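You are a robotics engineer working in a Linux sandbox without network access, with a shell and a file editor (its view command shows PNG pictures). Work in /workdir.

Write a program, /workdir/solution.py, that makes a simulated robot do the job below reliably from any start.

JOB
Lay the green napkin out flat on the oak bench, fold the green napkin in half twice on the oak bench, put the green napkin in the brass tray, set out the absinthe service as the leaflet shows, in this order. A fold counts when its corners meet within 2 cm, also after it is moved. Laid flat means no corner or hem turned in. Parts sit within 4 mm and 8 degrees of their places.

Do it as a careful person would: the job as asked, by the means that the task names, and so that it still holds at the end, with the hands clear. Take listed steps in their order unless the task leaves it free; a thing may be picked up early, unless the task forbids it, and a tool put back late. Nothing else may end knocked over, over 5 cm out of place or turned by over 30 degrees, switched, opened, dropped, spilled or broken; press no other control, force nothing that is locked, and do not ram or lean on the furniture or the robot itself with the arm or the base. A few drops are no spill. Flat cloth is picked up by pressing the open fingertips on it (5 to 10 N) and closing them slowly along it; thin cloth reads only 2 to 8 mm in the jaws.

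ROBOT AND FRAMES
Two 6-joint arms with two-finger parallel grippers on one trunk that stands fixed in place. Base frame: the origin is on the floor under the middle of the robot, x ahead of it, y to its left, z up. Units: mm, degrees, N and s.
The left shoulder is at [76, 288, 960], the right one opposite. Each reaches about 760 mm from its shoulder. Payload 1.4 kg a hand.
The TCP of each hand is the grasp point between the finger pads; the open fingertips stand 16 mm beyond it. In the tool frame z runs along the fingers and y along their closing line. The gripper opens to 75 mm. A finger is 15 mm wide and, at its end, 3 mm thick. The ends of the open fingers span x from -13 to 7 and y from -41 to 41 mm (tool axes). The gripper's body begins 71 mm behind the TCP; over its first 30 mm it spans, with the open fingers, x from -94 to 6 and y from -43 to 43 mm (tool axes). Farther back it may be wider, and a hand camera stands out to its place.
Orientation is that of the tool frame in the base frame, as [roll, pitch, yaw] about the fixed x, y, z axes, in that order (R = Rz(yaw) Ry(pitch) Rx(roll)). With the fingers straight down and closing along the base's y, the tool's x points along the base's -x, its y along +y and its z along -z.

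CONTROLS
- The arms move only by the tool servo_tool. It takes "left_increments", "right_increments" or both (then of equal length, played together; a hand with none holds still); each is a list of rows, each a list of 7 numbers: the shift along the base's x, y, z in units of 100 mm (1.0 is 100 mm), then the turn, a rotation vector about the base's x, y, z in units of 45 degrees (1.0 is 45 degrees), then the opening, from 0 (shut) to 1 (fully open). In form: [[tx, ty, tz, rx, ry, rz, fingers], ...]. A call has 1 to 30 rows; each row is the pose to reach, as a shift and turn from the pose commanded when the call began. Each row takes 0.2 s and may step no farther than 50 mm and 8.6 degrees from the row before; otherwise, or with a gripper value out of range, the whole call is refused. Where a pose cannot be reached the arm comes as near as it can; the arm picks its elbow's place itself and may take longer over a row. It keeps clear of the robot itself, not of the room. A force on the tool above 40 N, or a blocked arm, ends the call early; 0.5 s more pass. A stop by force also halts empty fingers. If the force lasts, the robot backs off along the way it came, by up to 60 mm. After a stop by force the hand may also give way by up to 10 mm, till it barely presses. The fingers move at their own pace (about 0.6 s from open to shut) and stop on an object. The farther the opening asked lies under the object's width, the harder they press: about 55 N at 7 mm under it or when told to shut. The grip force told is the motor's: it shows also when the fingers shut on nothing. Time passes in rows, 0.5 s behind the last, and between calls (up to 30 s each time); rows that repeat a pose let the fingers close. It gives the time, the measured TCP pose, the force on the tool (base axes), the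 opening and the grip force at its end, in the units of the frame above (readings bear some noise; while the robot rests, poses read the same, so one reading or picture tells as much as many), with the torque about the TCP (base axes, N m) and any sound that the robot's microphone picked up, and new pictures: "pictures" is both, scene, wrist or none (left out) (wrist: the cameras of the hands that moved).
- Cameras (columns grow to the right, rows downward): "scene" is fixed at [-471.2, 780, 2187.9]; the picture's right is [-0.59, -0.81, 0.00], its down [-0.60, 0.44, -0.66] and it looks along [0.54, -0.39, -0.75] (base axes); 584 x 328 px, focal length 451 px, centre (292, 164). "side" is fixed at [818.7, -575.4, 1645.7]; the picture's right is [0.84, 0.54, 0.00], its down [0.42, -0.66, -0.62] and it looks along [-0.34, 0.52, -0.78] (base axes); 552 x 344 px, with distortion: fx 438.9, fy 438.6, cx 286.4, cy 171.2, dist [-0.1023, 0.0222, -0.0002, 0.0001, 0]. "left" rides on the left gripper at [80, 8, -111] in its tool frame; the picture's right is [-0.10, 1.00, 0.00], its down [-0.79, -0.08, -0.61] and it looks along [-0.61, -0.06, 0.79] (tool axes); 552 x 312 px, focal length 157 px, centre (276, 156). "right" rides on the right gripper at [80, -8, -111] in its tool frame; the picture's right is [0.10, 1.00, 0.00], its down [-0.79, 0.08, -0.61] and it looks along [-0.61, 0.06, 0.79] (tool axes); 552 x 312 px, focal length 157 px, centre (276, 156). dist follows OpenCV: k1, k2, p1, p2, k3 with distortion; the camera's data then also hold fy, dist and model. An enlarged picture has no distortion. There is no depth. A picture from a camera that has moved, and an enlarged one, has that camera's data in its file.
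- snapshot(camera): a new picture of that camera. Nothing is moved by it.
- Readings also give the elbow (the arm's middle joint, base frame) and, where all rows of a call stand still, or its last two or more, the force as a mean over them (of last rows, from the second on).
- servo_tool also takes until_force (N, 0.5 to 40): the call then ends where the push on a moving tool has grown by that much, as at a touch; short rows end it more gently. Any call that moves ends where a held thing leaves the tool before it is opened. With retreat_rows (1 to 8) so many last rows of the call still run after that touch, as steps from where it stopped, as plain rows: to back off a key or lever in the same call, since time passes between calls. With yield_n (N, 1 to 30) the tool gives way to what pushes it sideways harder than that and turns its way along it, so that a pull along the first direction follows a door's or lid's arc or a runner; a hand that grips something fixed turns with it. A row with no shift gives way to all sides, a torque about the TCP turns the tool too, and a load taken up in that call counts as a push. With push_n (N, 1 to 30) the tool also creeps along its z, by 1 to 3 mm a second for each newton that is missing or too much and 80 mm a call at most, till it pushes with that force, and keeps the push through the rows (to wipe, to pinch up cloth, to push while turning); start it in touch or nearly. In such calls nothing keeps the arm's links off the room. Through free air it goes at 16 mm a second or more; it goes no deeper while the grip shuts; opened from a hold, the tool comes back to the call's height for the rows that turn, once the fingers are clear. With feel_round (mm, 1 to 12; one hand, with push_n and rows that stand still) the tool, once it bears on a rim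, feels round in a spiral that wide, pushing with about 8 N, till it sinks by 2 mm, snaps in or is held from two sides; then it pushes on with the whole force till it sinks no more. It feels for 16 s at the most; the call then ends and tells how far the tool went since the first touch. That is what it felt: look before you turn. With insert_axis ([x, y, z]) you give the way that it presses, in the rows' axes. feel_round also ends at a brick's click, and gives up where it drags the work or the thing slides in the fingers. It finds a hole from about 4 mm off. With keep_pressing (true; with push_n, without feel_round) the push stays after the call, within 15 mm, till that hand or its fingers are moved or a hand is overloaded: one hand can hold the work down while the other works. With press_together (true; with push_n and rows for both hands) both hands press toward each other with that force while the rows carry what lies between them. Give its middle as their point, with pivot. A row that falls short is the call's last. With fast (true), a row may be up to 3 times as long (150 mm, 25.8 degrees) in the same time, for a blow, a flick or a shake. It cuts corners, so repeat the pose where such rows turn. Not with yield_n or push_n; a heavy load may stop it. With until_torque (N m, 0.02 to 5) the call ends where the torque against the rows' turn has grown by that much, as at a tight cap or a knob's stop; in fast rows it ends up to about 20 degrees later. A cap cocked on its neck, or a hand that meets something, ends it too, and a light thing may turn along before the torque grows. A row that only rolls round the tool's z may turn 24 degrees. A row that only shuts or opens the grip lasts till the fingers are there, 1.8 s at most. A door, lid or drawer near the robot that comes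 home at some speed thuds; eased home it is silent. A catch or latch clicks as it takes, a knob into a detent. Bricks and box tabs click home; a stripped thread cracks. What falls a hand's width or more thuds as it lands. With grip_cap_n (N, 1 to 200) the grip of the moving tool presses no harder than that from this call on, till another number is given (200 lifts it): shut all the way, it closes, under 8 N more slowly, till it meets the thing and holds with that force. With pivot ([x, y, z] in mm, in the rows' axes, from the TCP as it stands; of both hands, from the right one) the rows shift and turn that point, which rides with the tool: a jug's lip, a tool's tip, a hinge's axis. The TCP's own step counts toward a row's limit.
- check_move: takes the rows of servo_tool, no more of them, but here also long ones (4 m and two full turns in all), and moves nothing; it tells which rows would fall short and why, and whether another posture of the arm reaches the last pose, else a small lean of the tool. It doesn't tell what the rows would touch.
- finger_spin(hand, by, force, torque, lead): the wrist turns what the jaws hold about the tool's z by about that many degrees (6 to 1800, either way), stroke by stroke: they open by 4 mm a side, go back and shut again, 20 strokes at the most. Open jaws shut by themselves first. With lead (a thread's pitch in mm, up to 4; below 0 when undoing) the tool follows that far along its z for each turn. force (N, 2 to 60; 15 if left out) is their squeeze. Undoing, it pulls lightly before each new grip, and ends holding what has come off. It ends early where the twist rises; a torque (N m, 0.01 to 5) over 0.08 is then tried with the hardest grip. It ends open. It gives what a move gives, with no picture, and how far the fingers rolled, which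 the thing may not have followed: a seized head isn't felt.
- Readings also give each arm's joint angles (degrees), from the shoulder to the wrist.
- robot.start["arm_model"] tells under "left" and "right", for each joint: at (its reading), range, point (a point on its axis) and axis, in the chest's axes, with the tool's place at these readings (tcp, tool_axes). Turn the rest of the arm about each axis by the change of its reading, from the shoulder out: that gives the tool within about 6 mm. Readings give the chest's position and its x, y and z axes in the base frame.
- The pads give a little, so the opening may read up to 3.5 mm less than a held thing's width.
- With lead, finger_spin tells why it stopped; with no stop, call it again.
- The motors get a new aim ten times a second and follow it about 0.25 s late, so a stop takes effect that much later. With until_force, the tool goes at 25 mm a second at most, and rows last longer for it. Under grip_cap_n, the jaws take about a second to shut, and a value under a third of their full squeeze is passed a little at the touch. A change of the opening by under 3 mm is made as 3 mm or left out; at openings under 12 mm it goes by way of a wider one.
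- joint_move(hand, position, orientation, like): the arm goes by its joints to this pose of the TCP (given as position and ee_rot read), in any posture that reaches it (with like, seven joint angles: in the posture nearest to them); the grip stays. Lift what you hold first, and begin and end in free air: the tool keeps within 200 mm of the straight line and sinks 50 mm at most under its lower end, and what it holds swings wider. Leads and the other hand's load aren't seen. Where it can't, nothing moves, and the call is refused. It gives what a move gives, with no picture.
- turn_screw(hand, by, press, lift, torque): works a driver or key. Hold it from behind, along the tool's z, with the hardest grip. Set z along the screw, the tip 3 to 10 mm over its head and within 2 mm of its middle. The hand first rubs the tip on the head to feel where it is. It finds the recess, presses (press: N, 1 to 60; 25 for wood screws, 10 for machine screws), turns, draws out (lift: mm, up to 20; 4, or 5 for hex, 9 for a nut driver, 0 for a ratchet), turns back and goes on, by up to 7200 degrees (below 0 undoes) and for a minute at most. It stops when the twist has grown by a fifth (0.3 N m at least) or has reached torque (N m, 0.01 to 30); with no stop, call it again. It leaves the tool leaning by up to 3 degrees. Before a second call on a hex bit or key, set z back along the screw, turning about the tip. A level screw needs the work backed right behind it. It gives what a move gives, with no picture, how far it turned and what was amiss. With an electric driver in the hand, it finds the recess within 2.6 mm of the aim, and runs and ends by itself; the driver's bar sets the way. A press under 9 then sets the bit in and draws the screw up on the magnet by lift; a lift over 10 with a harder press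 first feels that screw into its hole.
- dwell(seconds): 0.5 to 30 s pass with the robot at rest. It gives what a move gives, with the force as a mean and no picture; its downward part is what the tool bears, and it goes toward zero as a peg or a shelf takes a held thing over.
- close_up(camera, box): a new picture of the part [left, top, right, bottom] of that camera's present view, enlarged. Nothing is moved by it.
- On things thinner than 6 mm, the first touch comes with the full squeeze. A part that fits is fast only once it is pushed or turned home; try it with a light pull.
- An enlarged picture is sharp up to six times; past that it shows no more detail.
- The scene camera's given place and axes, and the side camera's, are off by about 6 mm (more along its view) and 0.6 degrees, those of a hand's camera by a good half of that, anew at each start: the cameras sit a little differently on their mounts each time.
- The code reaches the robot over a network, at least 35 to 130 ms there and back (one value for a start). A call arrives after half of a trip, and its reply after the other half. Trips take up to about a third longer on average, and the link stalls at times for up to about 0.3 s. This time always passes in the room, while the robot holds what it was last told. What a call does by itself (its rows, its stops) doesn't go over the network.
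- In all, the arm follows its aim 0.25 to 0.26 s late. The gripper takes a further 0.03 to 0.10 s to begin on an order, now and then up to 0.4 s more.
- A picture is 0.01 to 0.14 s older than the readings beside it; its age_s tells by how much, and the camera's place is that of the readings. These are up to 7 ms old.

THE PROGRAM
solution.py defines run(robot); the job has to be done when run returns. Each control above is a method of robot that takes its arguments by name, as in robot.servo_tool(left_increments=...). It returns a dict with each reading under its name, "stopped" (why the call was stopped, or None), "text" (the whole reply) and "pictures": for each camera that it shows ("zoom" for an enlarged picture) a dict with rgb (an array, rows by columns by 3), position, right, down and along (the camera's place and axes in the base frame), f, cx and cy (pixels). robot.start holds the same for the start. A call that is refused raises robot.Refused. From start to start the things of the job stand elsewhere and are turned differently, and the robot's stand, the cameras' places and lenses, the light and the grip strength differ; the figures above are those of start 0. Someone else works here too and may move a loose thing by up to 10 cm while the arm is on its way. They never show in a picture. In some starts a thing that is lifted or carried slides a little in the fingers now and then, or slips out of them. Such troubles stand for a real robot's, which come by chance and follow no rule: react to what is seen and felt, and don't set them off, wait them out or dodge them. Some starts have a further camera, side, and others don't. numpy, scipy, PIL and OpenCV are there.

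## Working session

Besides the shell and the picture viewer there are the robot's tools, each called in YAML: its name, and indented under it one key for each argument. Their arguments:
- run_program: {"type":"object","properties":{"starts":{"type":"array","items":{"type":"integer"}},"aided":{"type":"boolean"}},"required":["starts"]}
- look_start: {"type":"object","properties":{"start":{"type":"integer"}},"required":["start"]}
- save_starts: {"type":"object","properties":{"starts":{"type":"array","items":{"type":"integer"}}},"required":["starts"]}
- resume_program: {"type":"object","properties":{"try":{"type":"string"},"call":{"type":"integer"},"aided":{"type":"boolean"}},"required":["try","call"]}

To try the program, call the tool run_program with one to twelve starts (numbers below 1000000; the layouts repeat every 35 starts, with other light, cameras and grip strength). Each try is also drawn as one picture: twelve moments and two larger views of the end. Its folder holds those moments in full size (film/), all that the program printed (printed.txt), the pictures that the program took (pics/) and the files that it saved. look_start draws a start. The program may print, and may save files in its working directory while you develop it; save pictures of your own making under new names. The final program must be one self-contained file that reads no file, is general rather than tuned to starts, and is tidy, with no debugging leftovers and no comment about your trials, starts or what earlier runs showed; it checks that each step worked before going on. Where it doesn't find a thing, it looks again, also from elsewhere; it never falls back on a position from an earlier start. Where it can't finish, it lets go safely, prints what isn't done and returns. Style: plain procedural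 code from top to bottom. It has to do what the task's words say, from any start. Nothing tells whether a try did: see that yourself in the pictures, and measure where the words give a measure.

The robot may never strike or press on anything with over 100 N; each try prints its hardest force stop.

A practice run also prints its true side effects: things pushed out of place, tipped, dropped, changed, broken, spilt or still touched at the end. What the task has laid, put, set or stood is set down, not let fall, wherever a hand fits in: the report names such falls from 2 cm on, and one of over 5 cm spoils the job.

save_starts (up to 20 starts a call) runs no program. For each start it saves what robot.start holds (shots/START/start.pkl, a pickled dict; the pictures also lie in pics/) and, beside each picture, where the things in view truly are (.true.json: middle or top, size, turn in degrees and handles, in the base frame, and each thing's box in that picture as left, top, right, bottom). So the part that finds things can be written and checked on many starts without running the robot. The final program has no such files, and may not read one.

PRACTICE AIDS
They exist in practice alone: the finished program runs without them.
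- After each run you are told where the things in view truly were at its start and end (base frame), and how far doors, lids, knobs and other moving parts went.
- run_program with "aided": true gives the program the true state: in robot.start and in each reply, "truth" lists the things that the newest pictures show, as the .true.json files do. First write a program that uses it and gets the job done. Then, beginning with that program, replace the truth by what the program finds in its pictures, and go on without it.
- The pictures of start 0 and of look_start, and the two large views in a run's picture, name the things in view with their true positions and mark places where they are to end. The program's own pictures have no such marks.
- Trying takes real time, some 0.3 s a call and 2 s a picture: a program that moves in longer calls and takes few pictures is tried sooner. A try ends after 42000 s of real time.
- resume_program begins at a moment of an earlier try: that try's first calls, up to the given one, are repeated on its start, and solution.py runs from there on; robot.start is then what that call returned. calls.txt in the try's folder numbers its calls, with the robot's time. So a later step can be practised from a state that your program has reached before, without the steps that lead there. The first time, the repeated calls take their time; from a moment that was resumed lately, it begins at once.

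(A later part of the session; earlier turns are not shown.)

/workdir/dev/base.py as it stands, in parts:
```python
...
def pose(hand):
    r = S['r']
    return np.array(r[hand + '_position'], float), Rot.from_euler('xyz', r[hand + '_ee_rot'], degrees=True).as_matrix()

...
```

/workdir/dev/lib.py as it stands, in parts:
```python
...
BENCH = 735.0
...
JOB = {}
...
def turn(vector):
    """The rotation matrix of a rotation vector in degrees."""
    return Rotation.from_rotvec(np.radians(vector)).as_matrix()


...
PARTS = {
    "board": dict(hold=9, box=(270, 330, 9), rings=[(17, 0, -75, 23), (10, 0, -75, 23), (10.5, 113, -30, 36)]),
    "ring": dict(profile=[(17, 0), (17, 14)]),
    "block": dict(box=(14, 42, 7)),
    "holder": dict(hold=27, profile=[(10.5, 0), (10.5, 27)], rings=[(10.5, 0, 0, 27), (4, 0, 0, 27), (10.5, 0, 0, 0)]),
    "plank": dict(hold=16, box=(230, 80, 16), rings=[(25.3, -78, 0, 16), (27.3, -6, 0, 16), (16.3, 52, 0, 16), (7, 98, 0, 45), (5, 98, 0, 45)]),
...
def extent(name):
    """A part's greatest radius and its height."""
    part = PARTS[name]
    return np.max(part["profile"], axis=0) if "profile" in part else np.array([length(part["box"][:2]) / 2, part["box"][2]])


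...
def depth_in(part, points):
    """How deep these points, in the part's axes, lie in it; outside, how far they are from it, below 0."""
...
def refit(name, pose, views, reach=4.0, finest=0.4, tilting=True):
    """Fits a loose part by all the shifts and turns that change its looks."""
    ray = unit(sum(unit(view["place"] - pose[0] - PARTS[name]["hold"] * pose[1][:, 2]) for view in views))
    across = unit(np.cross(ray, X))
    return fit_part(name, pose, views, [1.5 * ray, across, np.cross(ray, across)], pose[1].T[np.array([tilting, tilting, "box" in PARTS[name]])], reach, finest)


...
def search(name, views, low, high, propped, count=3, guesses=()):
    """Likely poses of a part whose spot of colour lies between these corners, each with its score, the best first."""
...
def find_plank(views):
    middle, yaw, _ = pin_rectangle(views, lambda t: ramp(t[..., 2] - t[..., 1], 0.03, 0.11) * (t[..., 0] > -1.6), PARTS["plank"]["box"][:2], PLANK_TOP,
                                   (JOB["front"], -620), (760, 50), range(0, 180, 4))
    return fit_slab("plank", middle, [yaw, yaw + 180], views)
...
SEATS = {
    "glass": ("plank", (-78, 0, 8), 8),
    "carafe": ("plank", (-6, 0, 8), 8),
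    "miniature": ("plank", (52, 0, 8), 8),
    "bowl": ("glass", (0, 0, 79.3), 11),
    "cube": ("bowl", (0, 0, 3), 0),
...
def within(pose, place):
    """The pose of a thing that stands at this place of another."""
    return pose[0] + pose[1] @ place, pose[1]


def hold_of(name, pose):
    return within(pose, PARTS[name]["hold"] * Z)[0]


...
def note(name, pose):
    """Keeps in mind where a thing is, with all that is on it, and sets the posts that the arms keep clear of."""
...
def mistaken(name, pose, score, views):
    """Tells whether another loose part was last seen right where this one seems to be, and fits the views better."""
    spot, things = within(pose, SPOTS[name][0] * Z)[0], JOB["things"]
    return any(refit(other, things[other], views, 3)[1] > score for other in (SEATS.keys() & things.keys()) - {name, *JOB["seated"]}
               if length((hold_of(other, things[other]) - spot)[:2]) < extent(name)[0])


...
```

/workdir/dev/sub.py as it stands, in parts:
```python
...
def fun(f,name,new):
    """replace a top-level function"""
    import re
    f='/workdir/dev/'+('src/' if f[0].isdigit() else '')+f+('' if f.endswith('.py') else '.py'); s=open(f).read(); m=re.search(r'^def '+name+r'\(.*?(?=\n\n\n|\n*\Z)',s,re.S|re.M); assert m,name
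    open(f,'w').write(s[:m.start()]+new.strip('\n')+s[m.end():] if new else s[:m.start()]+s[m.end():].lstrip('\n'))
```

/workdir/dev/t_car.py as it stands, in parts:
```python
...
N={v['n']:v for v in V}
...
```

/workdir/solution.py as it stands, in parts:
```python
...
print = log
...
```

View /workdir/runs/145_start1144/film.png

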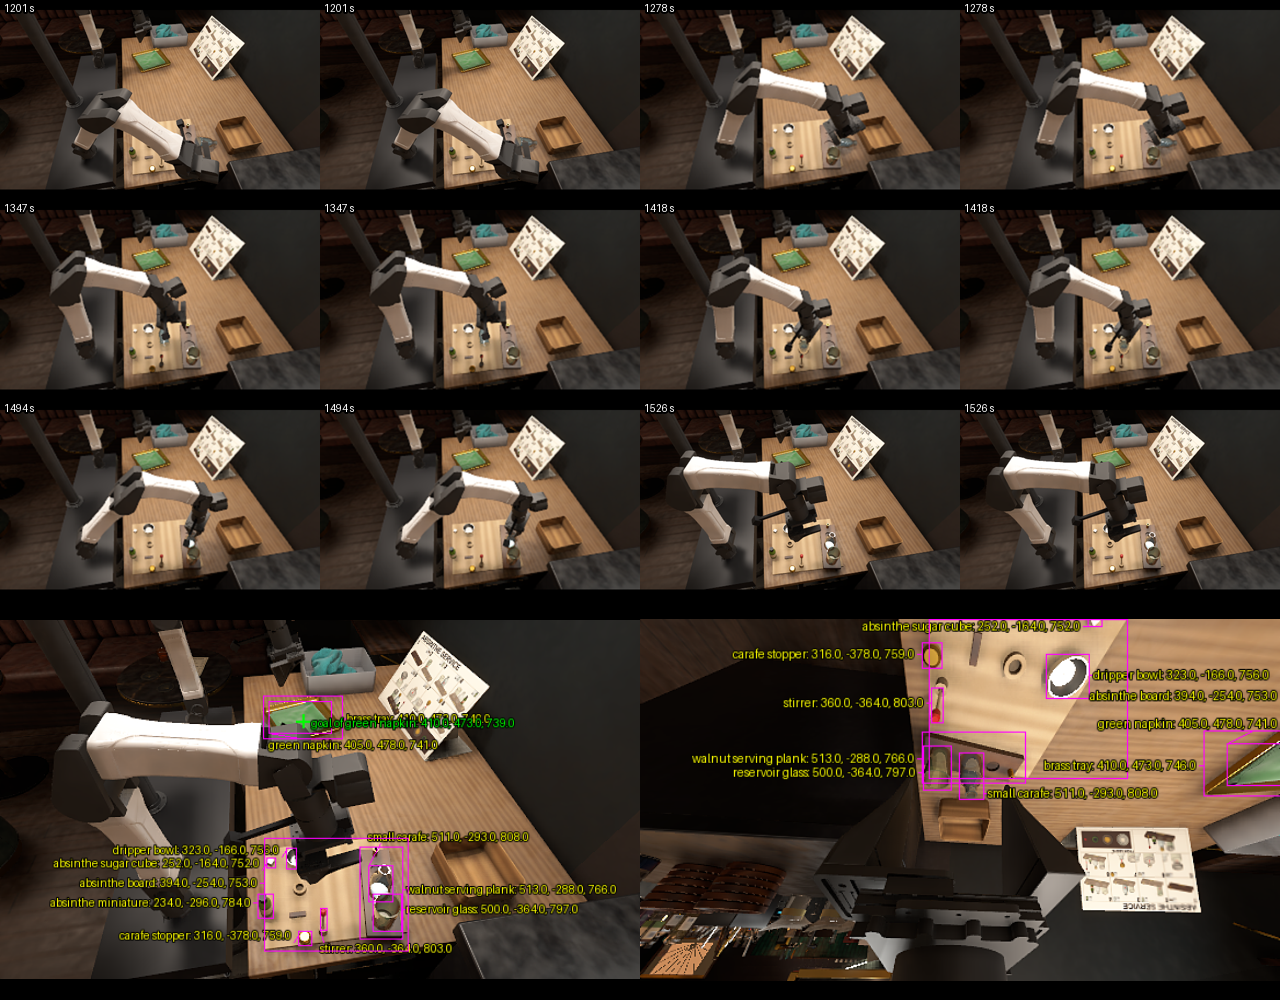

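```bash
cd /workdir/dev; cat > /tmp/e.py <<'EOF'
from sub import *
fun('src/45_find_parts.py','mistaken','''def mistaken(name, pose, score, views):
    """Tells whether a part at this pose would overlap another loose one that fits the views better."""
    loose = {other: where for other, where in JOB["things"].items() if other in SEATS and other not in (name, *JOB["seated"])}
    return any(refit(other, where, views, 3)[1] > score for other, where in loose.items()
               if depth_in(PARTS[name], (hold_of(other, where) - pose[0]) @ pose[1]) > -extent(other)[0] / 2)
''')
EOF
PYTHONPATH=. python3 /tmp/e.py; cat src/*.py | grep -v '#dev$' > lib.py; cat > t_car5.py <<'EOF'
from t_car import *
low,high=np.array([JOB["front"], middle[1] - 190, BENCH + 5]), middle + (280, 340, 140)
note('plank',find_plank(stock)[0])
for n in SEATS: note(n,search(n,stock,low,high,False)[0][0])
vs=[N[565],N[567]]; p=JOB['things']['carafe']; spot=within(p,45*Z)[0]
f=search('carafe',vs,spot-30,spot+30,False,1,[p]); print(mistaken('carafe',*f[0],vs), mistaken('carafe',p,.46,vs), mistaken('carafe',(np.array([330,-167,755.]),turn(167*Z)@turn(73*Y)),.49,vs))
print({n:mistaken(n,JOB['things'][n],.45,vs) for n in SEATS})
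EOF
timeout 200 python3 t_car5.py; ./fin.sh; python3 chk.py ../solution.py x; cp ../solution.py final_146.py; rm -rf src_146; cp -r src src_146; diff final_142.py final_146.py; grep -n "#dev\|truth\|log(\|open(" ../solution.py | head
```

```text
True True True
{'glass': False, 'carafe': True, 'miniature': False, 'bowl': False, 'cube': False, 'stopper': False, 'stirrer': False}
  2807  19560 146021 /workdir/solution.py
unused ['run']
2112,2113c2112,2116
< def first_guesses(name, spot, views):
<     """The few best of all the ways in which a part may stand or lie with its spot of colour about there."""
---
> def first_guesses(name, spot, views, propped):
>     """The few best of all the ways in which a part may stand or lie with its spot of colour about there.
> 
>     A long part that is propped lies with one end on an edge, and its colour may then show best near its foot.
>     """
2116a2120
>     leans, heights = ((-21, 0, 21), (height, height / 3)) if propped and tilt > 80 else ((0,), (height,))
2119c2123
<         stands += [turn(yaw * Z) @ turn(tilt * Y) for yaw in range(0, 360, step)]
---
>         stands += [turn(yaw * Z) @ turn((tilt + lean) * Y) for yaw in range(0, 360, step) for lean in leans]
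2121,2122c2125
<     for axes in stands:
<         pose = spot - height * axes[:, 2], axes
---
>     for pose in ((spot - up * axes[:, 2], axes) for axes in stands for up in heights):
2128,2129c2131,2132
<             guesses.append((scores.max() + (abs(axes[2, 2]) > 0.99), changed(name, pose, shifts[scores.argmax()])))
<     return [pose for _, pose in sorted(guesses, key=lambda guess: -guess[0])[:count]]
---
>             guesses.append((scores.max() + (abs(pose[1][2, 2]) > 0.99), changed(name, pose, shifts[scores.argmax()])))
>     return [pose for _, pose in sorted(guesses, key=lambda guess: -guess[0])[:count * len(leans)]]
2139c2142
< def search(name, views, low, high, count=3, guesses=()):
---
> def search(name, views, low, high, propped, count=3, guesses=()):
2148c2151
<         fits = [refit(name, pose, near, 3, finest, finest < 0.8 or 10 < tilt_of(pose) < 170) for pose in [*guesses, *first_guesses(name, spot, near)]]
---
>         fits = [refit(name, pose, near, 3, finest, finest < 0.8 or 10 < tilt_of(pose) < 170) for pose in [*guesses, *first_guesses(name, spot, near, propped)]]
2249,2250c2252,2253
< def take_stock(views=()):
<     """Looks round and notes where the board and all the loose parts are. Returns the likely poses of each."""
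---
> def take_stock(views=(), lost=None):
>     """Looks round and notes where the board and all the loose parts are; a lost one may lie propped. Returns the likely poses of each."""
2254c2257
<     found = {name: search(name, views, np.array([JOB["front"], middle[1] - 190, BENCH + 5]), middle + (280, 340, 140))
---
>     found = {name: search(name, views, np.array([JOB["front"], middle[1] - 190, BENCH + 5]), middle + (280, 340, 140), name == lost)
2300c2303,2310
< def examine(name, pose):
---
> def mistaken(name, pose, score, views):
>     """Tells whether a part at this pose would overlap another loose one that fits the views better."""
>     loose = {other: where for other, where in JOB["things"].items() if other in SEATS and other not in (name, *JOB["seated"])}
>     return any(refit(other, where, views, 3)[1] > score for other, where in loose.items()
>                if depth_in(PARTS[name], (hold_of(other, where) - pose[0]) @ pose[1]) > -extent(other)[0] / 2)
> 
> 
> def examine(name, pose, propped=False):
2307c2317
<         found = search(name, views, spot - 30, spot + 30, 1, [pose])
---
>         found = [fit for fit in search(name, views, spot - 30, spot + 30, propped, 1, [pose]) if not mistaken(name, *fit, views)]
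2318c2328
<     if not any(examine(name, pose) for pose in take_stock()[name]):
---
>     if not any(examine(name, pose, propped=True) for pose in take_stock(lost=name)[name]):
658:    light = np.log(colour.sum(2) + 30)
752:        light, coarse = np.log(view["rgb"].sum(2) + 30.0), cell * view["f"] / (view["place"][2] - BENCH)
820:    red, green, blue = np.moveaxis(np.log(rgb + 6.0), -1, 0)
2030:        light = blur(np.log(view["rgb"] + 20.0), 1.0)
```

```bash
cd /workdir/dev; cmp ../solution.py final_146.py && echo "final build in place"
```

```text
final build in place
```

run_program:
  starts: [1156,1159,1160,1163,1166,1167,1170,1174,1180,1182,1184,1189]

```text
start 1156: the program ran to its end; ended at 1856 s after 864 calls; force stops 0; side effects: none; picture: runs/146_start1156/film.png
truly, at the start (base frame, mm): green napkin middle [500.0, 104.0, 758.0], its own corners [[436.0, 114.0, 736.0], [488.0, -4.0, 736.0], [503.0, 129.0, 802.0], [514.0, 226.0, 738.0]], 18% lying open; oak bench top [587.0, 220.0, 735.0], turned -90.0 degrees; linen tray top [410.0, 353.0, 739.0], turned -89.0 degrees; walnut serving plank middle [507.0, -250.0, 766.0], turned -87.0 degrees; reservoir glass middle [394.0, -168.0, 789.0], turned 99.0 degrees; small carafe middle [385.0, -253.0, 800.0], turned 84.0 degrees; absinthe miniature middle [268.0, -318.0, 784.0], turned -67.0 degrees; dripper bowl middle [312.0, -176.0, 756.0], turned -87.0 degrees; absinthe sugar cube middle [438.0, -240.0, 752.0], turned 80.0 degrees; carafe stopper middle [432.0, -322.0, 759.0], turned -102.0 degrees; stirrer middle [368.0, -372.0, 804.0], turned -87.0 degrees; absinthe board middle [392.0, -256.0, 753.0], turned -87.0 degrees; brass tray middle [410.0, 353.0, 746.0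], turned -89.0 degrees
truly, at the end (base frame, mm): green napkin middle [415.0, 343.0, 741.0], its own corners [[489.0, 253.0, 745.0], [510.0, 251.0, 740.0], [506.0, 248.0, 748.0], [495.0, 249.0, 746.0]], 27% lying open; oak bench top [587.0, 220.0, 735.0], turned -90.0 degrees; linen tray top [410.0, 363.0, 739.0], turned -88.0 degrees; walnut serving plank middle [507.0, -250.0, 766.0], turned -87.0 degrees; reservoir glass middle [503.0, -171.0, 797.0], turned 102.0 degrees; small carafe middle [505.0, -246.0, 808.0], turned 87.0 degrees; absinthe miniature middle [510.0, -302.0, 792.0], turned -64.0 degrees; dripper bowl middle [503.0, -171.0, 843.0], turned -85.0 degrees; absinthe sugar cube middle [504.0, -170.0, 842.0], turned 92.0 degrees; carafe stopper middle [505.0, -246.0, 866.0], turned -100.0 degrees; stirrer middle [512.0, -347.0, 821.0], turned -86.0 degrees; brass tray middle [410.0, 363.0, 746.0], turned -88.0 degrees; absinthe board middle [392.0, -256.0, 753.0], turned -87.0 degrees

start 1159: the program ran to its end; ended at 2547 s after 1087 calls; force stops 0; side effects: none; picture: runs/146_start1159/film.png
truly, at the start (base frame, mm): green napkin middle [499.0, 54.0, 758.0], its own corners [[436.0, 65.0, 736.0], [488.0, -54.0, 736.0], [492.0, 59.0, 806.0], [510.0, 176.0, 736.0]], 18% lying open; oak bench top [587.0, 170.0, 735.0], turned -90.0 degrees; linen tray top [387.0, 324.0, 739.0], turned -74.0 degrees; walnut serving plank middle [527.0, -312.0, 766.0], turned -90.0 degrees; reservoir glass middle [422.0, -111.0, 761.0], turned -13.0 degrees; small carafe middle [427.0, -301.0, 800.0], turned -90.0 degrees; absinthe miniature middle [431.0, -404.0, 784.0], turned 134.0 degrees; dripper bowl middle [303.0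, -232.0, 756.0], turned 150.0 degrees; absinthe sugar cube middle [374.0, -320.0, 752.0], turned -172.0 degrees; carafe stopper middle [266.0, -353.0, 759.0], turned -127.0 degrees; stirrer middle [382.0, -423.0, 803.0], turned -90.0 degrees; absinthe board middle [412.0, -311.0, 753.0], turned -90.0 degrees; brass tray middle [387.0, 324.0, 746.0], turned -74.0 degrees
truly, at the end (base frame, mm): green napkin middle [391.0, 338.0, 742.0], its own corners [[343.0, 221.0, 745.0], [342.0, 220.0, 740.0], [340.0, 220.0, 740.0], [341.0, 222.0, 745.0]], 26% lying open; oak bench top [587.0, 170.0, 735.0], turned -90.0 degrees; linen tray top [391.0, 339.0, 739.0], turned -70.0 degrees; walnut serving plank middle [527.0, -312.0, 766.0], turned -90.0 degrees; reservoir glass middle [528.0, -234.0, 797.0], turned 173.0 degrees; small carafe middle [526.0, -307.0, 808.0], turned -91.0 degrees; absinthe miniature middle [528.0, -364.0, 792.0], turned 134.0 degrees; dripper bowl middle [528.0, -234.0, 843.0], turned 156.0 degrees; absinthe sugar cube middle [528.0, -233.0, 842.0], turned 180.0 degrees; carafe stopper middle [526.0, -306.0, 866.0], turned -130.0 degrees; stirrer middle [528.0, -409.0, 821.0], turned -91.0 degrees; brass tray middle [391.0, 339.0, 746.0], turned -70.0 degrees; absinthe board middle [412.0, -311.0, 753.0], turned -90.0 degrees

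start 1160: the program ran to its end; ended at 1381 s after 640 calls; force stops 0; side effects: none; picture: runs/146_start1160/film.png
truly, at the start (base frame, mm): green napkin middle [499.0, 104.0, 758.0], its own corners [[436.0, 115.0, 736.0], [488.0, -4.0, 736.0], [492.0, 109.0, 806.0], [510.0, 226.0, 736.0]], 18% lying open; oak bench top [587.0, 220.0, 735.0], turned -90.0 degrees; linen tray top [402.0, 467.0, 739.0], turned -93.0 degrees; walnut serving plank middle [501.0, -261.0, 766.0], turned -88.0 degrees; reservoir glass middle [331.0, -158.0, 789.0], turned -75.0 degrees; small carafe middle [394.0, -284.0, 800.0], turned -113.0 degrees; absinthe miniature middle [428.0, -370.0, 784.0], turned -158.0 degrees; dripper bowl middle [238.0, -165.0, 756.0], turned -74.0 degrees; absinthe sugar cube middle [285.0, -418.0, 743.0], turned 113.0 degrees; carafe stopper middle [228.0, -238.0, 759.0], turned 90.0 degrees; stirrer middle [360.0, -378.0, 803.0], turned -88.0 degrees; absinthe board middle [387.0, -264.0, 753.0], turned -88.0 degrees
truly, at the end (base frame, mm): green napkin middle [384.0, 454.0, 742.0], its own corners [[462.0, 358.0, 743.0], [461.0, 351.0, 740.0], [462.0, 350.0, 741.0], [461.0, 358.0, 742.0]], 26% lying open; oak bench top [587.0, 220.0, 735.0], turned -90.0 degrees; linen tray top [402.0, 467.0, 739.0], turned -93.0 degrees; walnut serving plank middle [502.0, -261.0, 766.0], turned -88.0 degrees; reservoir glass middle [500.0, -184.0, 797.0], turned -67.0 degrees; small carafe middle [502.0, -255.0, 808.0], turned -111.0 degrees; absinthe miniature middle [503.0, -313.0, 792.0], turned -156.0 degrees; dripper bowl middle [500.0, -184.0, 843.0], turned -59.0 degrees; absinthe sugar cube middle [501.0, -183.0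, 842.0], turned -116.0 degrees; carafe stopper middle [502.0, -254.0, 866.0], turned 74.0 degrees; stirrer middle [505.0, -357.0, 821.0], turned -88.0 degrees; absinthe board middle [387.0, -264.0, 753.0], turned -88.0 degrees; brass tray middle [402.0, 467.0, 746.0], turned -93.0 degrees

start 1163: the program ran to its end; ended at 1796 s after 871 calls; force stops 0; side effects: none; picture: runs/146_start1163/film.png
truly, at the start (base frame, mm): green napkin middle [499.0, 104.0, 758.0], its own corners [[436.0, 115.0, 736.0], [488.0, -4.0, 736.0], [492.0, 109.0, 806.0], [510.0, 226.0, 736.0]], 18% lying open; oak bench top [587.0, 220.0, 735.0], turned -90.0 degrees; linen tray top [410.0, 372.0, 739.0], turned -85.0 degrees; walnut serving plank middle [501.0, -266.0, 766.0], turned 89.0 degrees; reservoir glass middle [252.0, -316.0, 789.0], turned -179.0 degrees; small carafe middle [282.0, -129.0, 800.0], turned -140.0 degrees; absinthe miniature middle [401.0, -277.0, 784.0], turned -148.0 degrees; dripper bowl middle [381.0, -140.0, 756.0], turned 124.0 degrees; absinthe sugar cube middle [408.0, -367.0, 752.0], turned -91.0 degrees; carafe stopper middle [292.0, -250.0, 759.0], turned 30.0 degrees; stirrer middle [369.0, -373.0, 803.0], turned -89.0 degrees; absinthe board middle [397.0, -259.0, 753.0], turned -89.0 degrees; brass tray middle [410.0, 372.0, 746.0], turned -85.0 degrees; small wooden bin middle [671.0, -339.0, 772.0], turned -92.0 degrees
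truly, at the end (base frame, mm): green napkin middle [404.0, 377.0, 742.0], its own corners [[497.0, 291.0, 743.0], [500.0, 294.0, 740.0], [499.0, 294.0, 741.0], [497.0, 291.0, 741.0]], 26% lying open; oak bench top [587.0, 220.0, 735.0], turned -90.0 degrees; linen tray top [410.0, 383.0, 739.0], turned -84.0 degrees; walnut serving plank middle [502.0, -265.0, 766.0], turned 90.0 degrees; reservoir glass middle [501.0, -342.0, 797.0], turned 180.0 degrees; small carafe middle [504.0, -270.0, 808.0], turned -135.0 degrees; absinthe miniature middle [503.0, -213.0, 792.0], turned -148.0 degrees; dripper bowl middle [501.0, -342.0, 843.0], turned 124.0 degrees; absinthe sugar cube middle [502.0, -342.0, 842.0], turned -90.0 degrees; carafe stopper middle [504.0, -269.0, 866.0], turned 30.0 degrees; stirrer middle [505.0, -165.0, 821.0], turned -88.0 degrees; absinthe board middle [397.0, -258.0, 753.0], turned -89.0 degrees; brass tray middle [410.0, 383.0, 746.0], turned -84.0 degrees; small wooden bin middle [671.0, -339.0, 772.0], turned -92.0 degrees

start 1166: the program ran to its end; ended at 3070 s after 1372 calls; force stops 0; side effects: none; picture: runs/146_start1166/film.png
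truly, at the start (base frame, mm): green napkin middle [501.0, 104.0, 758.0], its own corners [[436.0, 114.0, 736.0], [488.0, -4.0, 736.0], [502.0, 130.0, 801.0], [520.0, 221.0, 736.0]], 19% lying open; oak bench top [587.0, 220.0, 735.0], turned -90.0 degrees; linen tray top [402.0, 328.0, 739.0], turned -107.0 degrees; walnut serving plank middle [495.0, -257.0, 766.0], turned -87.0 degrees; reservoir glass middle [387.0, -63.0, 761.0], turned 2.0 degrees; small carafe middle [397.0, -209.0, 800.0], turned -7.0 degrees; absinthe miniature middle [291.0, -393.0, 784.0], turned 18.0 degrees; dripper bowl middle [245.0, -140.0, 756.0], turned -104.0 degrees; absinthe sugar cube middle [420.0, -380.0, 752.0], turned -84.0 degrees; carafe stopper middle [222.0, -371.0, 759.0], turned -76.0 degrees; stirrer middle [357.0, -377.0, 804.0], turned -87.0 degrees; absinthe board middle [381.0, -263.0, 753.0], turned -87.0 degrees; brass tray middle [402.0, 328.0, 746.0], turned -107.0 degrees
truly, at the end (base frame, mm): green napkin middle [391.0, 335.0, 742.0], its own corners [[429.0, 213.0, 742.0], [431.0, 215.0, 740.0], [430.0, 219.0, 741.0], [424.0, 216.0, 741.0]], 25% lying open; oak bench top [587.0, 220.0, 735.0], turned -90.0 degrees; linen tray top [393.0, 337.0, 739.0], turned -116.0 degrees; walnut serving plank middle [496.0, -257.0, 766.0], turned -87.0 degrees; reservoir glass middle [490.0, -179.0, 797.0], turned 30.0 degrees; small carafe middle [494.0, -251.0, 808.0], turned -5.0 degrees; absinthe miniature middle [498.0, -308.0, 792.0], turned 20.0 degrees; dripper bowl middle [490.0, -180.0, 843.0], turned -111.0 degrees; absinthe sugar cube middle [490.0, -181.0, 842.0], turned -88.0 degrees; carafe stopper middle [495.0, -251.0, 866.0], turned -74.0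 degrees; stirrer middle [503.0, -353.0, 821.0], turned -93.0 degrees; brass tray middle [393.0, 337.0, 746.0], turned -116.0 degrees; absinthe board middle [381.0, -263.0, 753.0], turned -87.0 degrees

start 1167: the program ran to its end; ended at 1678 s after 740 calls; force stops 0; side effects: none; picture: runs/146_start1167/film.png
truly, at the start (base frame, mm): green napkin middle [499.0, 104.0, 758.0], its own corners [[436.0, 115.0, 736.0], [488.0, -4.0, 736.0], [492.0, 109.0, 806.0], [510.0, 226.0, 736.0]], 18% lying open; oak bench top [587.0, 220.0, 735.0], turned -90.0 degrees; linen tray top [393.0, 393.0, 739.0], turned -65.0 degrees; walnut serving plank middle [502.0, -284.0, 766.0], turned -98.0 degrees; reservoir glass middle [402.0, -166.0, 789.0], turned -92.0 degrees; small carafe middle [385.0, -250.0, 800.0], turned -136.0 degrees; absinthe miniature middle [267.0, -246.0, 784.0], turned 146.0 degrees; dripper bowl middle [288.0, -116.0, 754.0], turned -153.0 degrees; absinthe sugar cube middle [359.0, -334.0, 752.0], turned -178.0 degrees; carafe stopper middle [252.0, -350.0, 759.0], turned -88.0 degrees; stirrer middle [351.0, -371.0, 803.0], turned -92.0 degrees; absinthe board middle [384.0, -260.0, 753.0], turned -92.0 degrees; brass tray middle [393.0, 393.0, 746.0], turned -65.0 degrees
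truly, at the end (base frame, mm): green napkin middle [386.0, 417.0, 742.0], its own corners [[344.0, 303.0, 743.0], [338.0, 297.0, 740.0], [342.0, 293.0, 742.0], [339.0, 301.0, 742.0]], 26% lying open; oak bench top [587.0, 220.0, 735.0], turned -90.0 degrees; linen tray top [399.0, 408.0, 739.0], turned -58.0 degrees; walnut serving plank middle [502.0, -284.0, 766.0], turned -98.0 degrees; reservoir glass middle [514.0, -206.0, 797.0], turned -99.0 degrees; small carafe middle [504.0, -277.0, 808.0], turned -134.0 degrees; absinthe miniature middle [495.0, -335.0, 792.0], turned 153.0 degrees; dripper bowl middle [514.0, -206.0, 843.0], turned 160.0 degrees; absinthe sugar cube middle [513.0, -206.0, 842.0], turned -98.0 degrees; carafe stopper middle [504.0, -277.0, 866.0], turned -88.0 degrees; stirrer middle [490.0, -383.0, 821.0], turned -94.0 degrees; absinthe board middle [384.0, -260.0, 753.0], turned -92.0 degrees; brass tray middle [399.0, 408.0, 746.0], turned -58.0 degrees

start 1170: the program ran to its end; ended at 2838 s after 1530 calls; force stops 0; side effects: none; picture: runs/146_start1170/film.png
truly, at the start (base frame, mm): green napkin middle [449.0, 4.0, 758.0], its own corners [[386.0, 15.0, 736.0], [438.0, -104.0, 736.0], [442.0, 9.0, 806.0], [460.0, 126.0, 736.0]], 18% lying open; oak bench top [537.0, 120.0, 735.0], turned -90.0 degrees; linen tray top [352.0, 366.0, 739.0], turned -99.0 degrees; walnut serving plank middle [484.0, -396.0, 766.0], turned 90.0 degrees; reservoir glass middle [411.0, -159.0, 761.0], turned -166.0 degrees; small carafe middle [348.0, -381.0, 800.0], turned 120.0 degrees; absinthe miniature middle [199.0, -177.0, 750.0], turned -179.0 degrees; dripper bowl middle [270.0, -280.0, 756.0], turned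 -90.0 degrees; absinthe sugar cube middle [204.0, -309.0, 752.0], turned -35.0 degrees; carafe stopper middle [210.0, -396.0, 759.0], turned 121.0 degrees; stirrer middle [315.0, -479.0, 804.0], turned -90.0 degrees; absinthe board middle [345.0, -365.0, 753.0], turned -90.0 degrees; brass tray middle [352.0, 366.0, 746.0], turned -99.0 degrees
truly, at the end (base frame, mm): green napkin middle [351.0, 348.0, 743.0], its own corners [[425.0, 244.0, 740.0], [425.0, 251.0, 747.0], [417.0, 238.0, 745.0], [421.0, 246.0, 741.0]], 26% lying open; oak bench top [537.0, 120.0, 735.0], turned -90.0 degrees; linen tray top [352.0, 366.0, 739.0], turned -99.0 degrees; walnut serving plank middle [484.0, -396.0, 766.0], turned 90.0 degrees; reservoir glass middle [485.0, -475.0, 797.0], turned 106.0 degrees; small carafe middle [483.0, -403.0, 808.0], turned 120.0 degrees; absinthe miniature middle [484.0, -344.0, 792.0], turned 178.0 degrees; dripper bowl middle [485.0, -475.0, 843.0], turned -90.0 degrees; absinthe sugar cube middle [486.0, -475.0, 842.0], turned 88.0 degrees; carafe stopper middle [483.0, -404.0, 866.0], turned 150.0 degrees; stirrer middle [485.0, -296.0, 821.0], turned -85.0 degrees; absinthe board middle [345.0, -365.0, 753.0], turned -90.0 degrees; brass tray middle [352.0, 366.0, 746.0], turned -99.0 degrees; small wooden bin middle [668.0, -365.0, 772.0], turned -58.0 degrees; teal t-shirt middle [533.0, 644.0, 783.0], its own corners (two of the hem, then the upper outer ends) [[541.0, 550.0, 743.0], [513.0, 654.0, 741.0], [662.0, 564.0, 751.0], [473.0, 575.0, 740.0]], the middle of its top edge [565.0, 755.0, 743.0], 12% lying open

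start 1174: the program ran to its end; ended at 1610 s after 716 calls; force stops 0; side effects: none; picture: runs/146_start1174/film.png
truly, at the start (base frame, mm): green napkin middle [451.0, 104.0, 758.0], its own corners [[386.0, 114.0, 736.0], [438.0, -4.0, 736.0], [442.0, 110.0, 806.0], [447.0, 231.0, 740.0]], 18% lying open; oak bench top [537.0, 220.0, 735.0], turned -90.0 degrees; linen tray top [374.0, 341.0, 739.0], turned -107.0 degrees; walnut serving plank middle [464.0, -155.0, 766.0], turned 90.0 degrees; reservoir glass middle [207.0, -343.0, 789.0], turned 90.0 degrees; small carafe middle [324.0, -240.0, 800.0], turned -90.0 degrees; absinthe miniature middle [207.0, -236.0, 784.0], turned -138.0 degrees; dripper bowl middle [264.0, -143.0, 756.0], turned 151.0 degrees; absinthe sugar cube middle [355.0, -370.0, 752.0], turned -151.0 degrees; carafe stopper middle [191.0, -169.0, 759.0], turned 75.0 degrees; stirrer middle [318.0, -367.0, 803.0], turned -86.0 degrees; absinthe board middle [339.0, -253.0, 753.0], turned -86.0 degrees; brass tray middle [374.0, 341.0, 746.0], turned -107.0 degrees
truly, at the end (base frame, mm): green napkin middle [378.0, 361.0, 741.0], its own corners [[427.0, 244.0, 742.0], [425.0, 245.0, 740.0], [426.0, 242.0, 741.0], [426.0, 243.0, 742.0]], 26% lying open; oak bench top [537.0, 220.0, 735.0], turned -90.0 degrees; linen tray top [367.0, 360.0, 739.0], turned -119.0 degrees; walnut serving plank middle [464.0, -155.0, 766.0], turned 90.0 degrees; reservoir glass middle [462.0, -234.0, 797.0], turned 91.0 degrees; small carafe middle [463.0, -161.0, 808.0], turned -90.0 degrees; absinthe miniature middle [464.0, -104.0, 792.0], turned -139.0 degrees; dripper bowl middle [462.0, -233.0, 843.0], turned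 116.0 degrees; absinthe sugar cube middle [464.0, -233.0, 842.0], turned 179.0 degrees; carafe stopper middle [463.0, -161.0, 866.0], turned 1.0 degrees; stirrer middle [466.0, -58.0, 821.0], turned -91.0 degrees; brass tray middle [367.0, 360.0, 746.0], turned -119.0 degrees; absinthe board middle [339.0, -253.0, 753.0], turned -86.0 degrees; small wooden bin middle [664.0, -254.0, 772.0], turned -109.0 degrees

start 1180: the program ran to its end; ended at 1617 s after 751 calls; force stops 0; side effects: none; picture: runs/146_start1180/film.png
truly, at the start (base frame, mm): green napkin middle [549.0, 54.0, 758.0], its own corners [[486.0, 65.0, 736.0], [538.0, -54.0, 736.0], [542.0, 59.0, 806.0], [560.0, 176.0, 736.0]], 18% lying open; oak bench top [637.0, 170.0, 735.0], turned -90.0 degrees; linen tray top [455.0, 392.0, 739.0], turned -119.0 degrees; walnut serving plank middle [566.0, -314.0, 766.0], turned -90.0 degrees; reservoir glass middle [453.0, -185.0, 789.0], turned 175.0 degrees; small carafe middle [431.0, -276.0, 800.0], turned -21.0 degrees; absinthe miniature middle [295.0, -312.0, 784.0], turned -25.0 degrees; dripper bowl middle [364.0, -171.0, 754.0], turned 72.0 degrees; absinthe sugar cube middle [382.0, -427.0, 752.0], turned -98.0 degrees; carafe stopper middle [292.0, -187.0, 759.0], turned 112.0 degrees; stirrer middle [421.0, -425.0, 803.0], turned -90.0 degrees; absinthe board middle [451.0, -313.0, 753.0], turned -90.0 degrees; brass tray middle [455.0, 392.0, 746.0], turned -119.0 degrees
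truly, at the end (base frame, mm): green napkin middle [457.0, 415.0, 741.0], its own corners [[494.0, 295.0, 744.0], [495.0, 298.0, 740.0], [495.0, 294.0, 741.0], [493.0, 294.0, 741.0]], 26% lying open; oak bench top [637.0, 170.0, 735.0], turned -90.0 degrees; linen tray top [452.0, 409.0, 739.0], turned -121.0 degrees; walnut serving plank middle [566.0, -314.0, 766.0], turned -90.0 degrees; reservoir glass middle [567.0, -236.0, 797.0], turned 174.0 degrees; small carafe middle [565.0, -307.0, 808.0], turned -22.0 degrees; absinthe miniature middle [566.0, -365.0, 792.0], turned -24.0 degrees; dripper bowl middle [566.0, -236.0, 843.0], turned 90.0 degrees; absinthe sugar cube middle [568.0, -237.0, 842.0], turned -90.0 degrees; carafe stopper middle [566.0, -307.0, 866.0], turned 78.0 degrees; stirrer middle [567.0, -415.0, 821.0], turned -86.0 degrees; absinthe board middle [451.0, -313.0, 753.0], turned -90.0 degrees; brass tray middle [452.0, 409.0, 746.0], turned -121.0 degrees

start 1182: the program ran to its end; ended at 1403 s after 672 calls; force stops 0; side effects: none; picture: runs/146_start1182/film.png
truly, at the start (base frame, mm): green napkin middle [499.0, 104.0, 758.0], its own corners [[436.0, 115.0, 736.0], [488.0, -4.0, 736.0], [492.0, 109.0, 806.0], [510.0, 226.0, 736.0]], 18% lying open; oak bench top [587.0, 220.0, 735.0], turned -90.0 degrees; linen tray top [421.0, 426.0, 739.0], turned -103.0 degrees; walnut serving plank middle [515.0, -254.0, 766.0], turned -89.0 degrees; reservoir glass middle [260.0, -373.0, 789.0], turned -162.0 degrees; small carafe middle [414.0, -246.0, 800.0], turned -89.0 degrees; absinthe miniature middle [252.0, -254.0, 784.0], turned -124.0 degrees; dripper bowl middle [408.0, -168.0, 756.0],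 turned -14.0 degrees; absinthe sugar cube middle [353.0, -321.0, 752.0], turned -43.0 degrees; carafe stopper middle [285.0, -72.0, 750.0], turned 121.0 degrees; stirrer middle [372.0, -370.0, 803.0], turned -89.0 degrees; absinthe board middle [400.0, -256.0, 753.0], turned -89.0 degrees
truly, at the end (base frame, mm): green napkin middle [416.0, 434.0, 741.0], its own corners [[476.0, 324.0, 743.0], [475.0, 324.0, 740.0], [477.0, 323.0, 741.0], [476.0, 323.0, 742.0]], 26% lying open; oak bench top [587.0, 220.0, 735.0], turned -90.0 degrees; linen tray top [423.0, 436.0, 739.0], turned -105.0 degrees; walnut serving plank middle [515.0, -254.0, 766.0], turned -89.0 degrees; reservoir glass middle [514.0, -176.0, 797.0], turned -160.0 degrees; small carafe middle [515.0, -247.0, 808.0], turned -87.0 degrees; absinthe miniature middle [515.0, -306.0, 792.0], turned -123.0 degrees; dripper bowl middle [514.0, -176.0, 843.0], turned -14.0 degrees; absinthe sugar cube middle [514.0, -176.0, 842.0], turned -179.0 degrees; carafe stopper middle [516.0, -247.0, 866.0], turned -96.0 degrees; stirrer middle [515.0, -353.0, 821.0], turned -82.0 degrees; absinthe board middle [400.0, -256.0, 753.0], turned -89.0 degrees; brass tray middle [423.0, 436.0, 746.0], turned -105.0 degrees

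start 1184: the program ran to its end; ended at 2855 s after 1223 calls; force stops 0; side effects: none; picture: runs/146_start1184/film.png
truly, at the start (base frame, mm): green napkin middle [549.0, 54.0, 758.0], its own corners [[486.0, 65.0, 736.0], [538.0, -54.0, 736.0], [542.0, 59.0, 806.0], [560.0, 176.0, 736.0]], 18% lying open; oak bench top [637.0, 170.0, 735.0], turned -90.0 degrees; linen tray top [466.0, 349.0, 739.0], turned -93.0 degrees; walnut serving plank middle [560.0, -315.0, 766.0], turned -90.0 degrees; reservoir glass middle [460.0, -220.0, 789.0], turned -90.0 degrees; small carafe middle [460.0, -305.0, 800.0], turned -90.0 degrees; absinthe miniature middle [408.0, -368.0, 784.0], turned -29.0 degrees; dripper bowl middle [337.0, -212.0, 756.0], turned 90.0 degrees; absinthe sugar cube middle [388.0, -168.0, 747.0], turned -50.0 degrees; carafe stopper middle [283.0, -418.0, 759.0], turned 20.0 degrees; stirrer middle [415.0, -429.0, 804.0], turned -90.0 degrees; absinthe board middle [445.0, -315.0, 753.0], turned -90.0 degrees; brass tray middle [466.0, 349.0, 746.0], turned -93.0 degrees
truly, at the end (base frame, mm): green napkin middle [471.0, 364.0, 742.0], its own corners [[563.0, 276.0, 751.0], [567.0, 280.0, 740.0], [566.0, 284.0, 742.0], [558.0, 276.0, 748.0]], 26% lying open; oak bench top [637.0, 170.0, 735.0], turned -90.0 degrees; linen tray top [465.0, 362.0, 739.0], turned -93.0 degrees; walnut serving plank middle [560.0, -315.0, 766.0], turned -90.0 degrees; reservoir glass middle [559.0, -238.0, 797.0], turned -92.0 degrees; small carafe middle [561.0, -308.0, 808.0], turned -92.0 degrees; absinthe miniature middle [562.0, -367.0, 792.0], turned -30.0 degrees; dripper bowl middle [559.0, -238.0, 843.0], turned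 86.0 degrees; absinthe sugar cube middle [556.0, -238.0, 842.0], turned 1.0 degrees; carafe stopper middle [560.0, -308.0, 866.0], turned 20.0 degrees; stirrer middle [562.0, -414.0, 821.0], turned -53.0 degrees; absinthe board middle [445.0, -315.0, 753.0], turned -90.0 degrees; brass tray middle [465.0, 362.0, 746.0], turned -93.0 degrees

start 1189: the program ran to its end; ended at 1838 s after 855 calls; force stops 0; side effects: none; picture: runs/146_start1189/film.png
truly, at the start (base frame, mm): green napkin middle [499.0, 104.0, 758.0], its own corners [[436.0, 115.0, 736.0], [488.0, -4.0, 736.0], [492.0, 109.0, 806.0], [510.0, 226.0, 736.0]], 18% lying open; oak bench top [587.0, 220.0, 735.0], turned -90.0 degrees; linen tray top [424.0, 410.0, 739.0], turned -111.0 degrees; walnut serving plank middle [510.0, -265.0, 766.0], turned -90.0 degrees; reservoir glass middle [267.0, -340.0, 789.0], turned 115.0 degrees; small carafe middle [242.0, -246.0, 800.0], turned 172.0 degrees; absinthe miniature middle [312.0, -213.0, 784.0], turned 117.0 degrees; dripper bowl middle [393.0, -253.0, 756.0], turned 38.0 degrees; absinthe sugar cube middle [220.0, -176.0, 743.0], turned 175.0 degrees; carafe stopper middle [316.0, -118.0, 750.0], turned -113.0 degrees; stirrer middle [365.0, -379.0, 803.0], turned -90.0 degrees; absinthe board middle [395.0, -265.0, 753.0], turned -90.0 degrees; brass tray middle [424.0, 410.0, 746.0], turned -111.0 degrees; small wooden bin middle [667.0, -294.0, 772.0], turned -94.0 degrees
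truly, at the end (base frame, mm): green napkin middle [418.0, 416.0, 741.0], its own corners [[459.0, 299.0, 747.0], [460.0, 294.0, 740.0], [461.0, 297.0, 742.0], [457.0, 297.0, 745.0]], 26% lying open; oak bench top [587.0, 220.0, 735.0], turned -90.0 degrees; linen tray top [422.0, 424.0, 739.0], turned -115.0 degrees; walnut serving plank middle [510.0, -265.0, 766.0], turned -90.0 degrees; reservoir glass middle [509.0, -187.0, 797.0], turned 116.0 degrees; small carafe middle [509.0, -259.0, 808.0], turned 174.0 degrees; absinthe miniature middle [511.0, -318.0, 792.0], turned 117.0 degrees; dripper bowl middle [508.0, -186.0, 843.0], turned 41.0 degrees; absinthe sugar cube middle [506.0, -186.0, 842.0], turned 91.0 degrees; carafe stopper middle [509.0, -259.0, 867.0], turned -110.0 degrees; stirrer middle [509.0, -362.0, 821.0], turned -90.0 degrees; absinthe board middle [395.0, -265.0, 753.0], turned -90.0 degrees; brass tray middle [422.0, 424.0, 746.0], turned -115.0 degrees; small wooden bin middle [667.0, -294.0, 772.0], turned -94.0 degrees
```

```bash
cd /workdir/dev; cat > t_m146.py <<'EOF'
import numpy as np
from scipy.spatial.distance import pdist
D={1156:((507,-250,-87),[(503,-171),(505,-246),(510,-302),(503,-171),(504,-170),(505,-246),(512,-347)],[(489,253,745),(510,251,740),(506,248,748),(495,249,746)],(410,353,-89),(410,363,-88)),
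1159:((527,-312,-90),[(528,-234),(526,-307),(528,-364),(528,-234),(528,-233),(526,-306),(528,-409)],[(343,221,745),(342,220,740),(340,220,740),(341,222,745)],(387,324,-74),(391,339,-70)),
1160:((502,-261,-88),[(500,-184),(502,-255),(503,-313),(500,-184),(501,-183),(502,-254),(505,-357)],[(462,358,743),(461,351,740),(462,350,741),(461,358,742)],(402,467,-93),(402,467,-93)),
1163:((502,-265,90),[(501,-342),(504,-270),(503,-213),(501,-342),(502,-342),(504,-269),(505,-165)],[(497,291,743),(500,294,740),(499,294,741),(497,291,741)],(410,372,-85),(410,383,-84)),
1166:((496,-257,-87),[(490,-179),(494,-251),(498,-308),(490,-180),(490,-181),(495,-251),(503,-353)],[(429,213,742),(431,215,740),(430,219,741),(424,216,741)],(402,328,-107),(393,337,-116)),
1167:((502,-284,-98),[(514,-206),(504,-277),(495,-335),(514,-206),(513,-206),(504,-277),(490,-383)],[(344,303,743),(338,297,740),(342,293,742),(339,301,742)],(393,393,-65),(399,408,-58)),
1170:((484,-396,90),[(485,-475),(483,-403),(484,-344),(485,-475),(486,-475),(483,-404),(485,-296)],[(425,244,740),(425,251,747),(417,238,745),(421,246,741)],(352,366,-99),(352,366,-99)),
1174:((464,-155,90),[(462,-234),(463,-161),(464,-104),(462,-233),(464,-233),(463,-161),(466,-58)],[(427,244,742),(425,245,740),(426,242,741),(426,243,742)],(374,341,-107),(367,360,-119)),
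1180:((566,-314,-90),[(567,-236),(565,-307),(566,-365),(566,-236),(568,-237),(566,-307),(567,-415)],[(494,295,744),(495,298,740),(495,294,741),(493,294,741)],(455,392,-119),(452,409,-121)),
1182:((515,-254,-89),[(514,-176),(515,-247),(515,-306),(514,-176),(514,-176),(516,-247),(515,-353)],[(476,324,743),(475,324,740),(477,323,741),(476,323,742)],(421,426,-103),(423,436,-105)),
1184:((560,-315,-90),[(559,-238),(561,-308),(562,-367),(559,-238),(556,-238),(560,-308),(562,-414)],[(563,276,751),(567,280,740),(566,284,742),(558,276,748)],(466,349,-93),(465,362,-93)),
1189:((510,-265,-90),[(509,-187),(509,-259),(511,-318),(508,-186),(506,-186),(509,-259),(509,-362)],[(459,299,747),(460,294,740),(461,297,742),(457,297,745)],(424,410,-111),(422,424,-115))}
al=lambda a:np.array([np.cos(np.radians(a)),np.sin(np.radians(a))]); L=np.linalg.norm
for s,(p,P,C,t0,t1) in D.items():
    P=np.array(P,float); seat=lambda d:np.array(p[:2])+d*al(p[2])
    e=[L(P[0]-seat(-78)),L(P[1]-seat(-6)),L(P[2]-seat(52)),L(P[3]-P[0]),L(P[4]-P[3]),L(P[5]-P[1]),L(P[6]-seat(98))]
    r=abs((np.array(C)[:,:2]-t1[:2])@np.array([al(t1[2]),al(t1[2]+90)]).T).max()
    print(s,'parts',np.round(e,1),'cube vs plank',L(P[4]-seat(-78)).round(1),'corners',pdist(C).max().round(1),'reach',r.round(),'tray',L(np.subtract(t0,t1)[:2]).round(),t1[2]-t0[2])
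EOF
python3 t_m146.py; cat ../runs/146_start*/printed.txt; python3 - <<'EOF'
import cv2,numpy as np
ims=[]
for s in (1156,1159,1160,1163,1166,1167,1170,1174,1180,1182,1184,1189):
    im=cv2.imread(f'/workdir/runs/146_start{s}/film.png'); im=im[-360:,:640].copy(); im=cv2.resize(im,(533,300)); cv2.putText(im,str(s),(5,22),0,.7,(0,255,255),2); ims.append(im)
cv2.imwrite('/workdir/view/z.png',np.vstack([np.hstack(ims[k:k+3]) for k in (0,3,6,9)]))
EOF
```

```text
1156 parts [1.1 2.6 0.3 0.  1.4 0.  0.9] cube vs plank 2.4 corners 21.7 reach 118.0 tray 10.0 1
1159 parts [1.  1.4 1.  0.  1.  1.  1.4] cube vs plank 1.4 corners 5.9 reach 95.0 tray 16.0 4
1160 parts [1.2 0.2 0.8 0.  1.4 1.  2. ] cube vs plank 1.7 corners 8.2 reach 114.0 tray 0.0 0
1163 parts [1.4 2.2 1.  0.  1.  1.  3.6] cube vs plank 1.0 corners 5.2 reach 101.0 tray 11.0 1
1166 parts [1.9 1.7 1.2 1.  1.  1.  2.6] cube vs plank 2.7 corners 7.1 reach 96.0 tray 13.0 -9
1167 parts [1.4 1.6 0.5 0.  1.  0.  2.6] cube vs plank 0.8 corners 10.2 reach 111.0 tray 16.0 7
1170 parts [1.4 1.4 0.  0.  1.  1.  2.2] cube vs plank 2.2 corners 15.4 reach 116.0 tray 0.0 0
1174 parts [2.2 1.  1.  1.  2.  0.  2.2] cube vs plank 0.0 corners 3.3 reach 109.0 tray 20.0 -12
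1180 parts [1.  1.4 1.  1.  2.2 1.  3.2] cube vs plank 2.2 corners 5.1 reach 96.0 tray 17.0 -2
1182 parts [0.4 1.  0.9 0.  0.  1.  2. ] cube vs plank 0.4 corners 3.2 reach 95.0 tray 10.0 -2
1184 parts [1.4 1.4 2.  0.  3.  1.  2.2] cube vs plank 4.1 corners 12.8 reach 106.0 tray 13.0 0
1189 parts [1.  1.  1.4 1.4 2.  0.  1.4] cube vs plank 4.1 corners 8.7 reach 102.0 tray 14.0 -4
```

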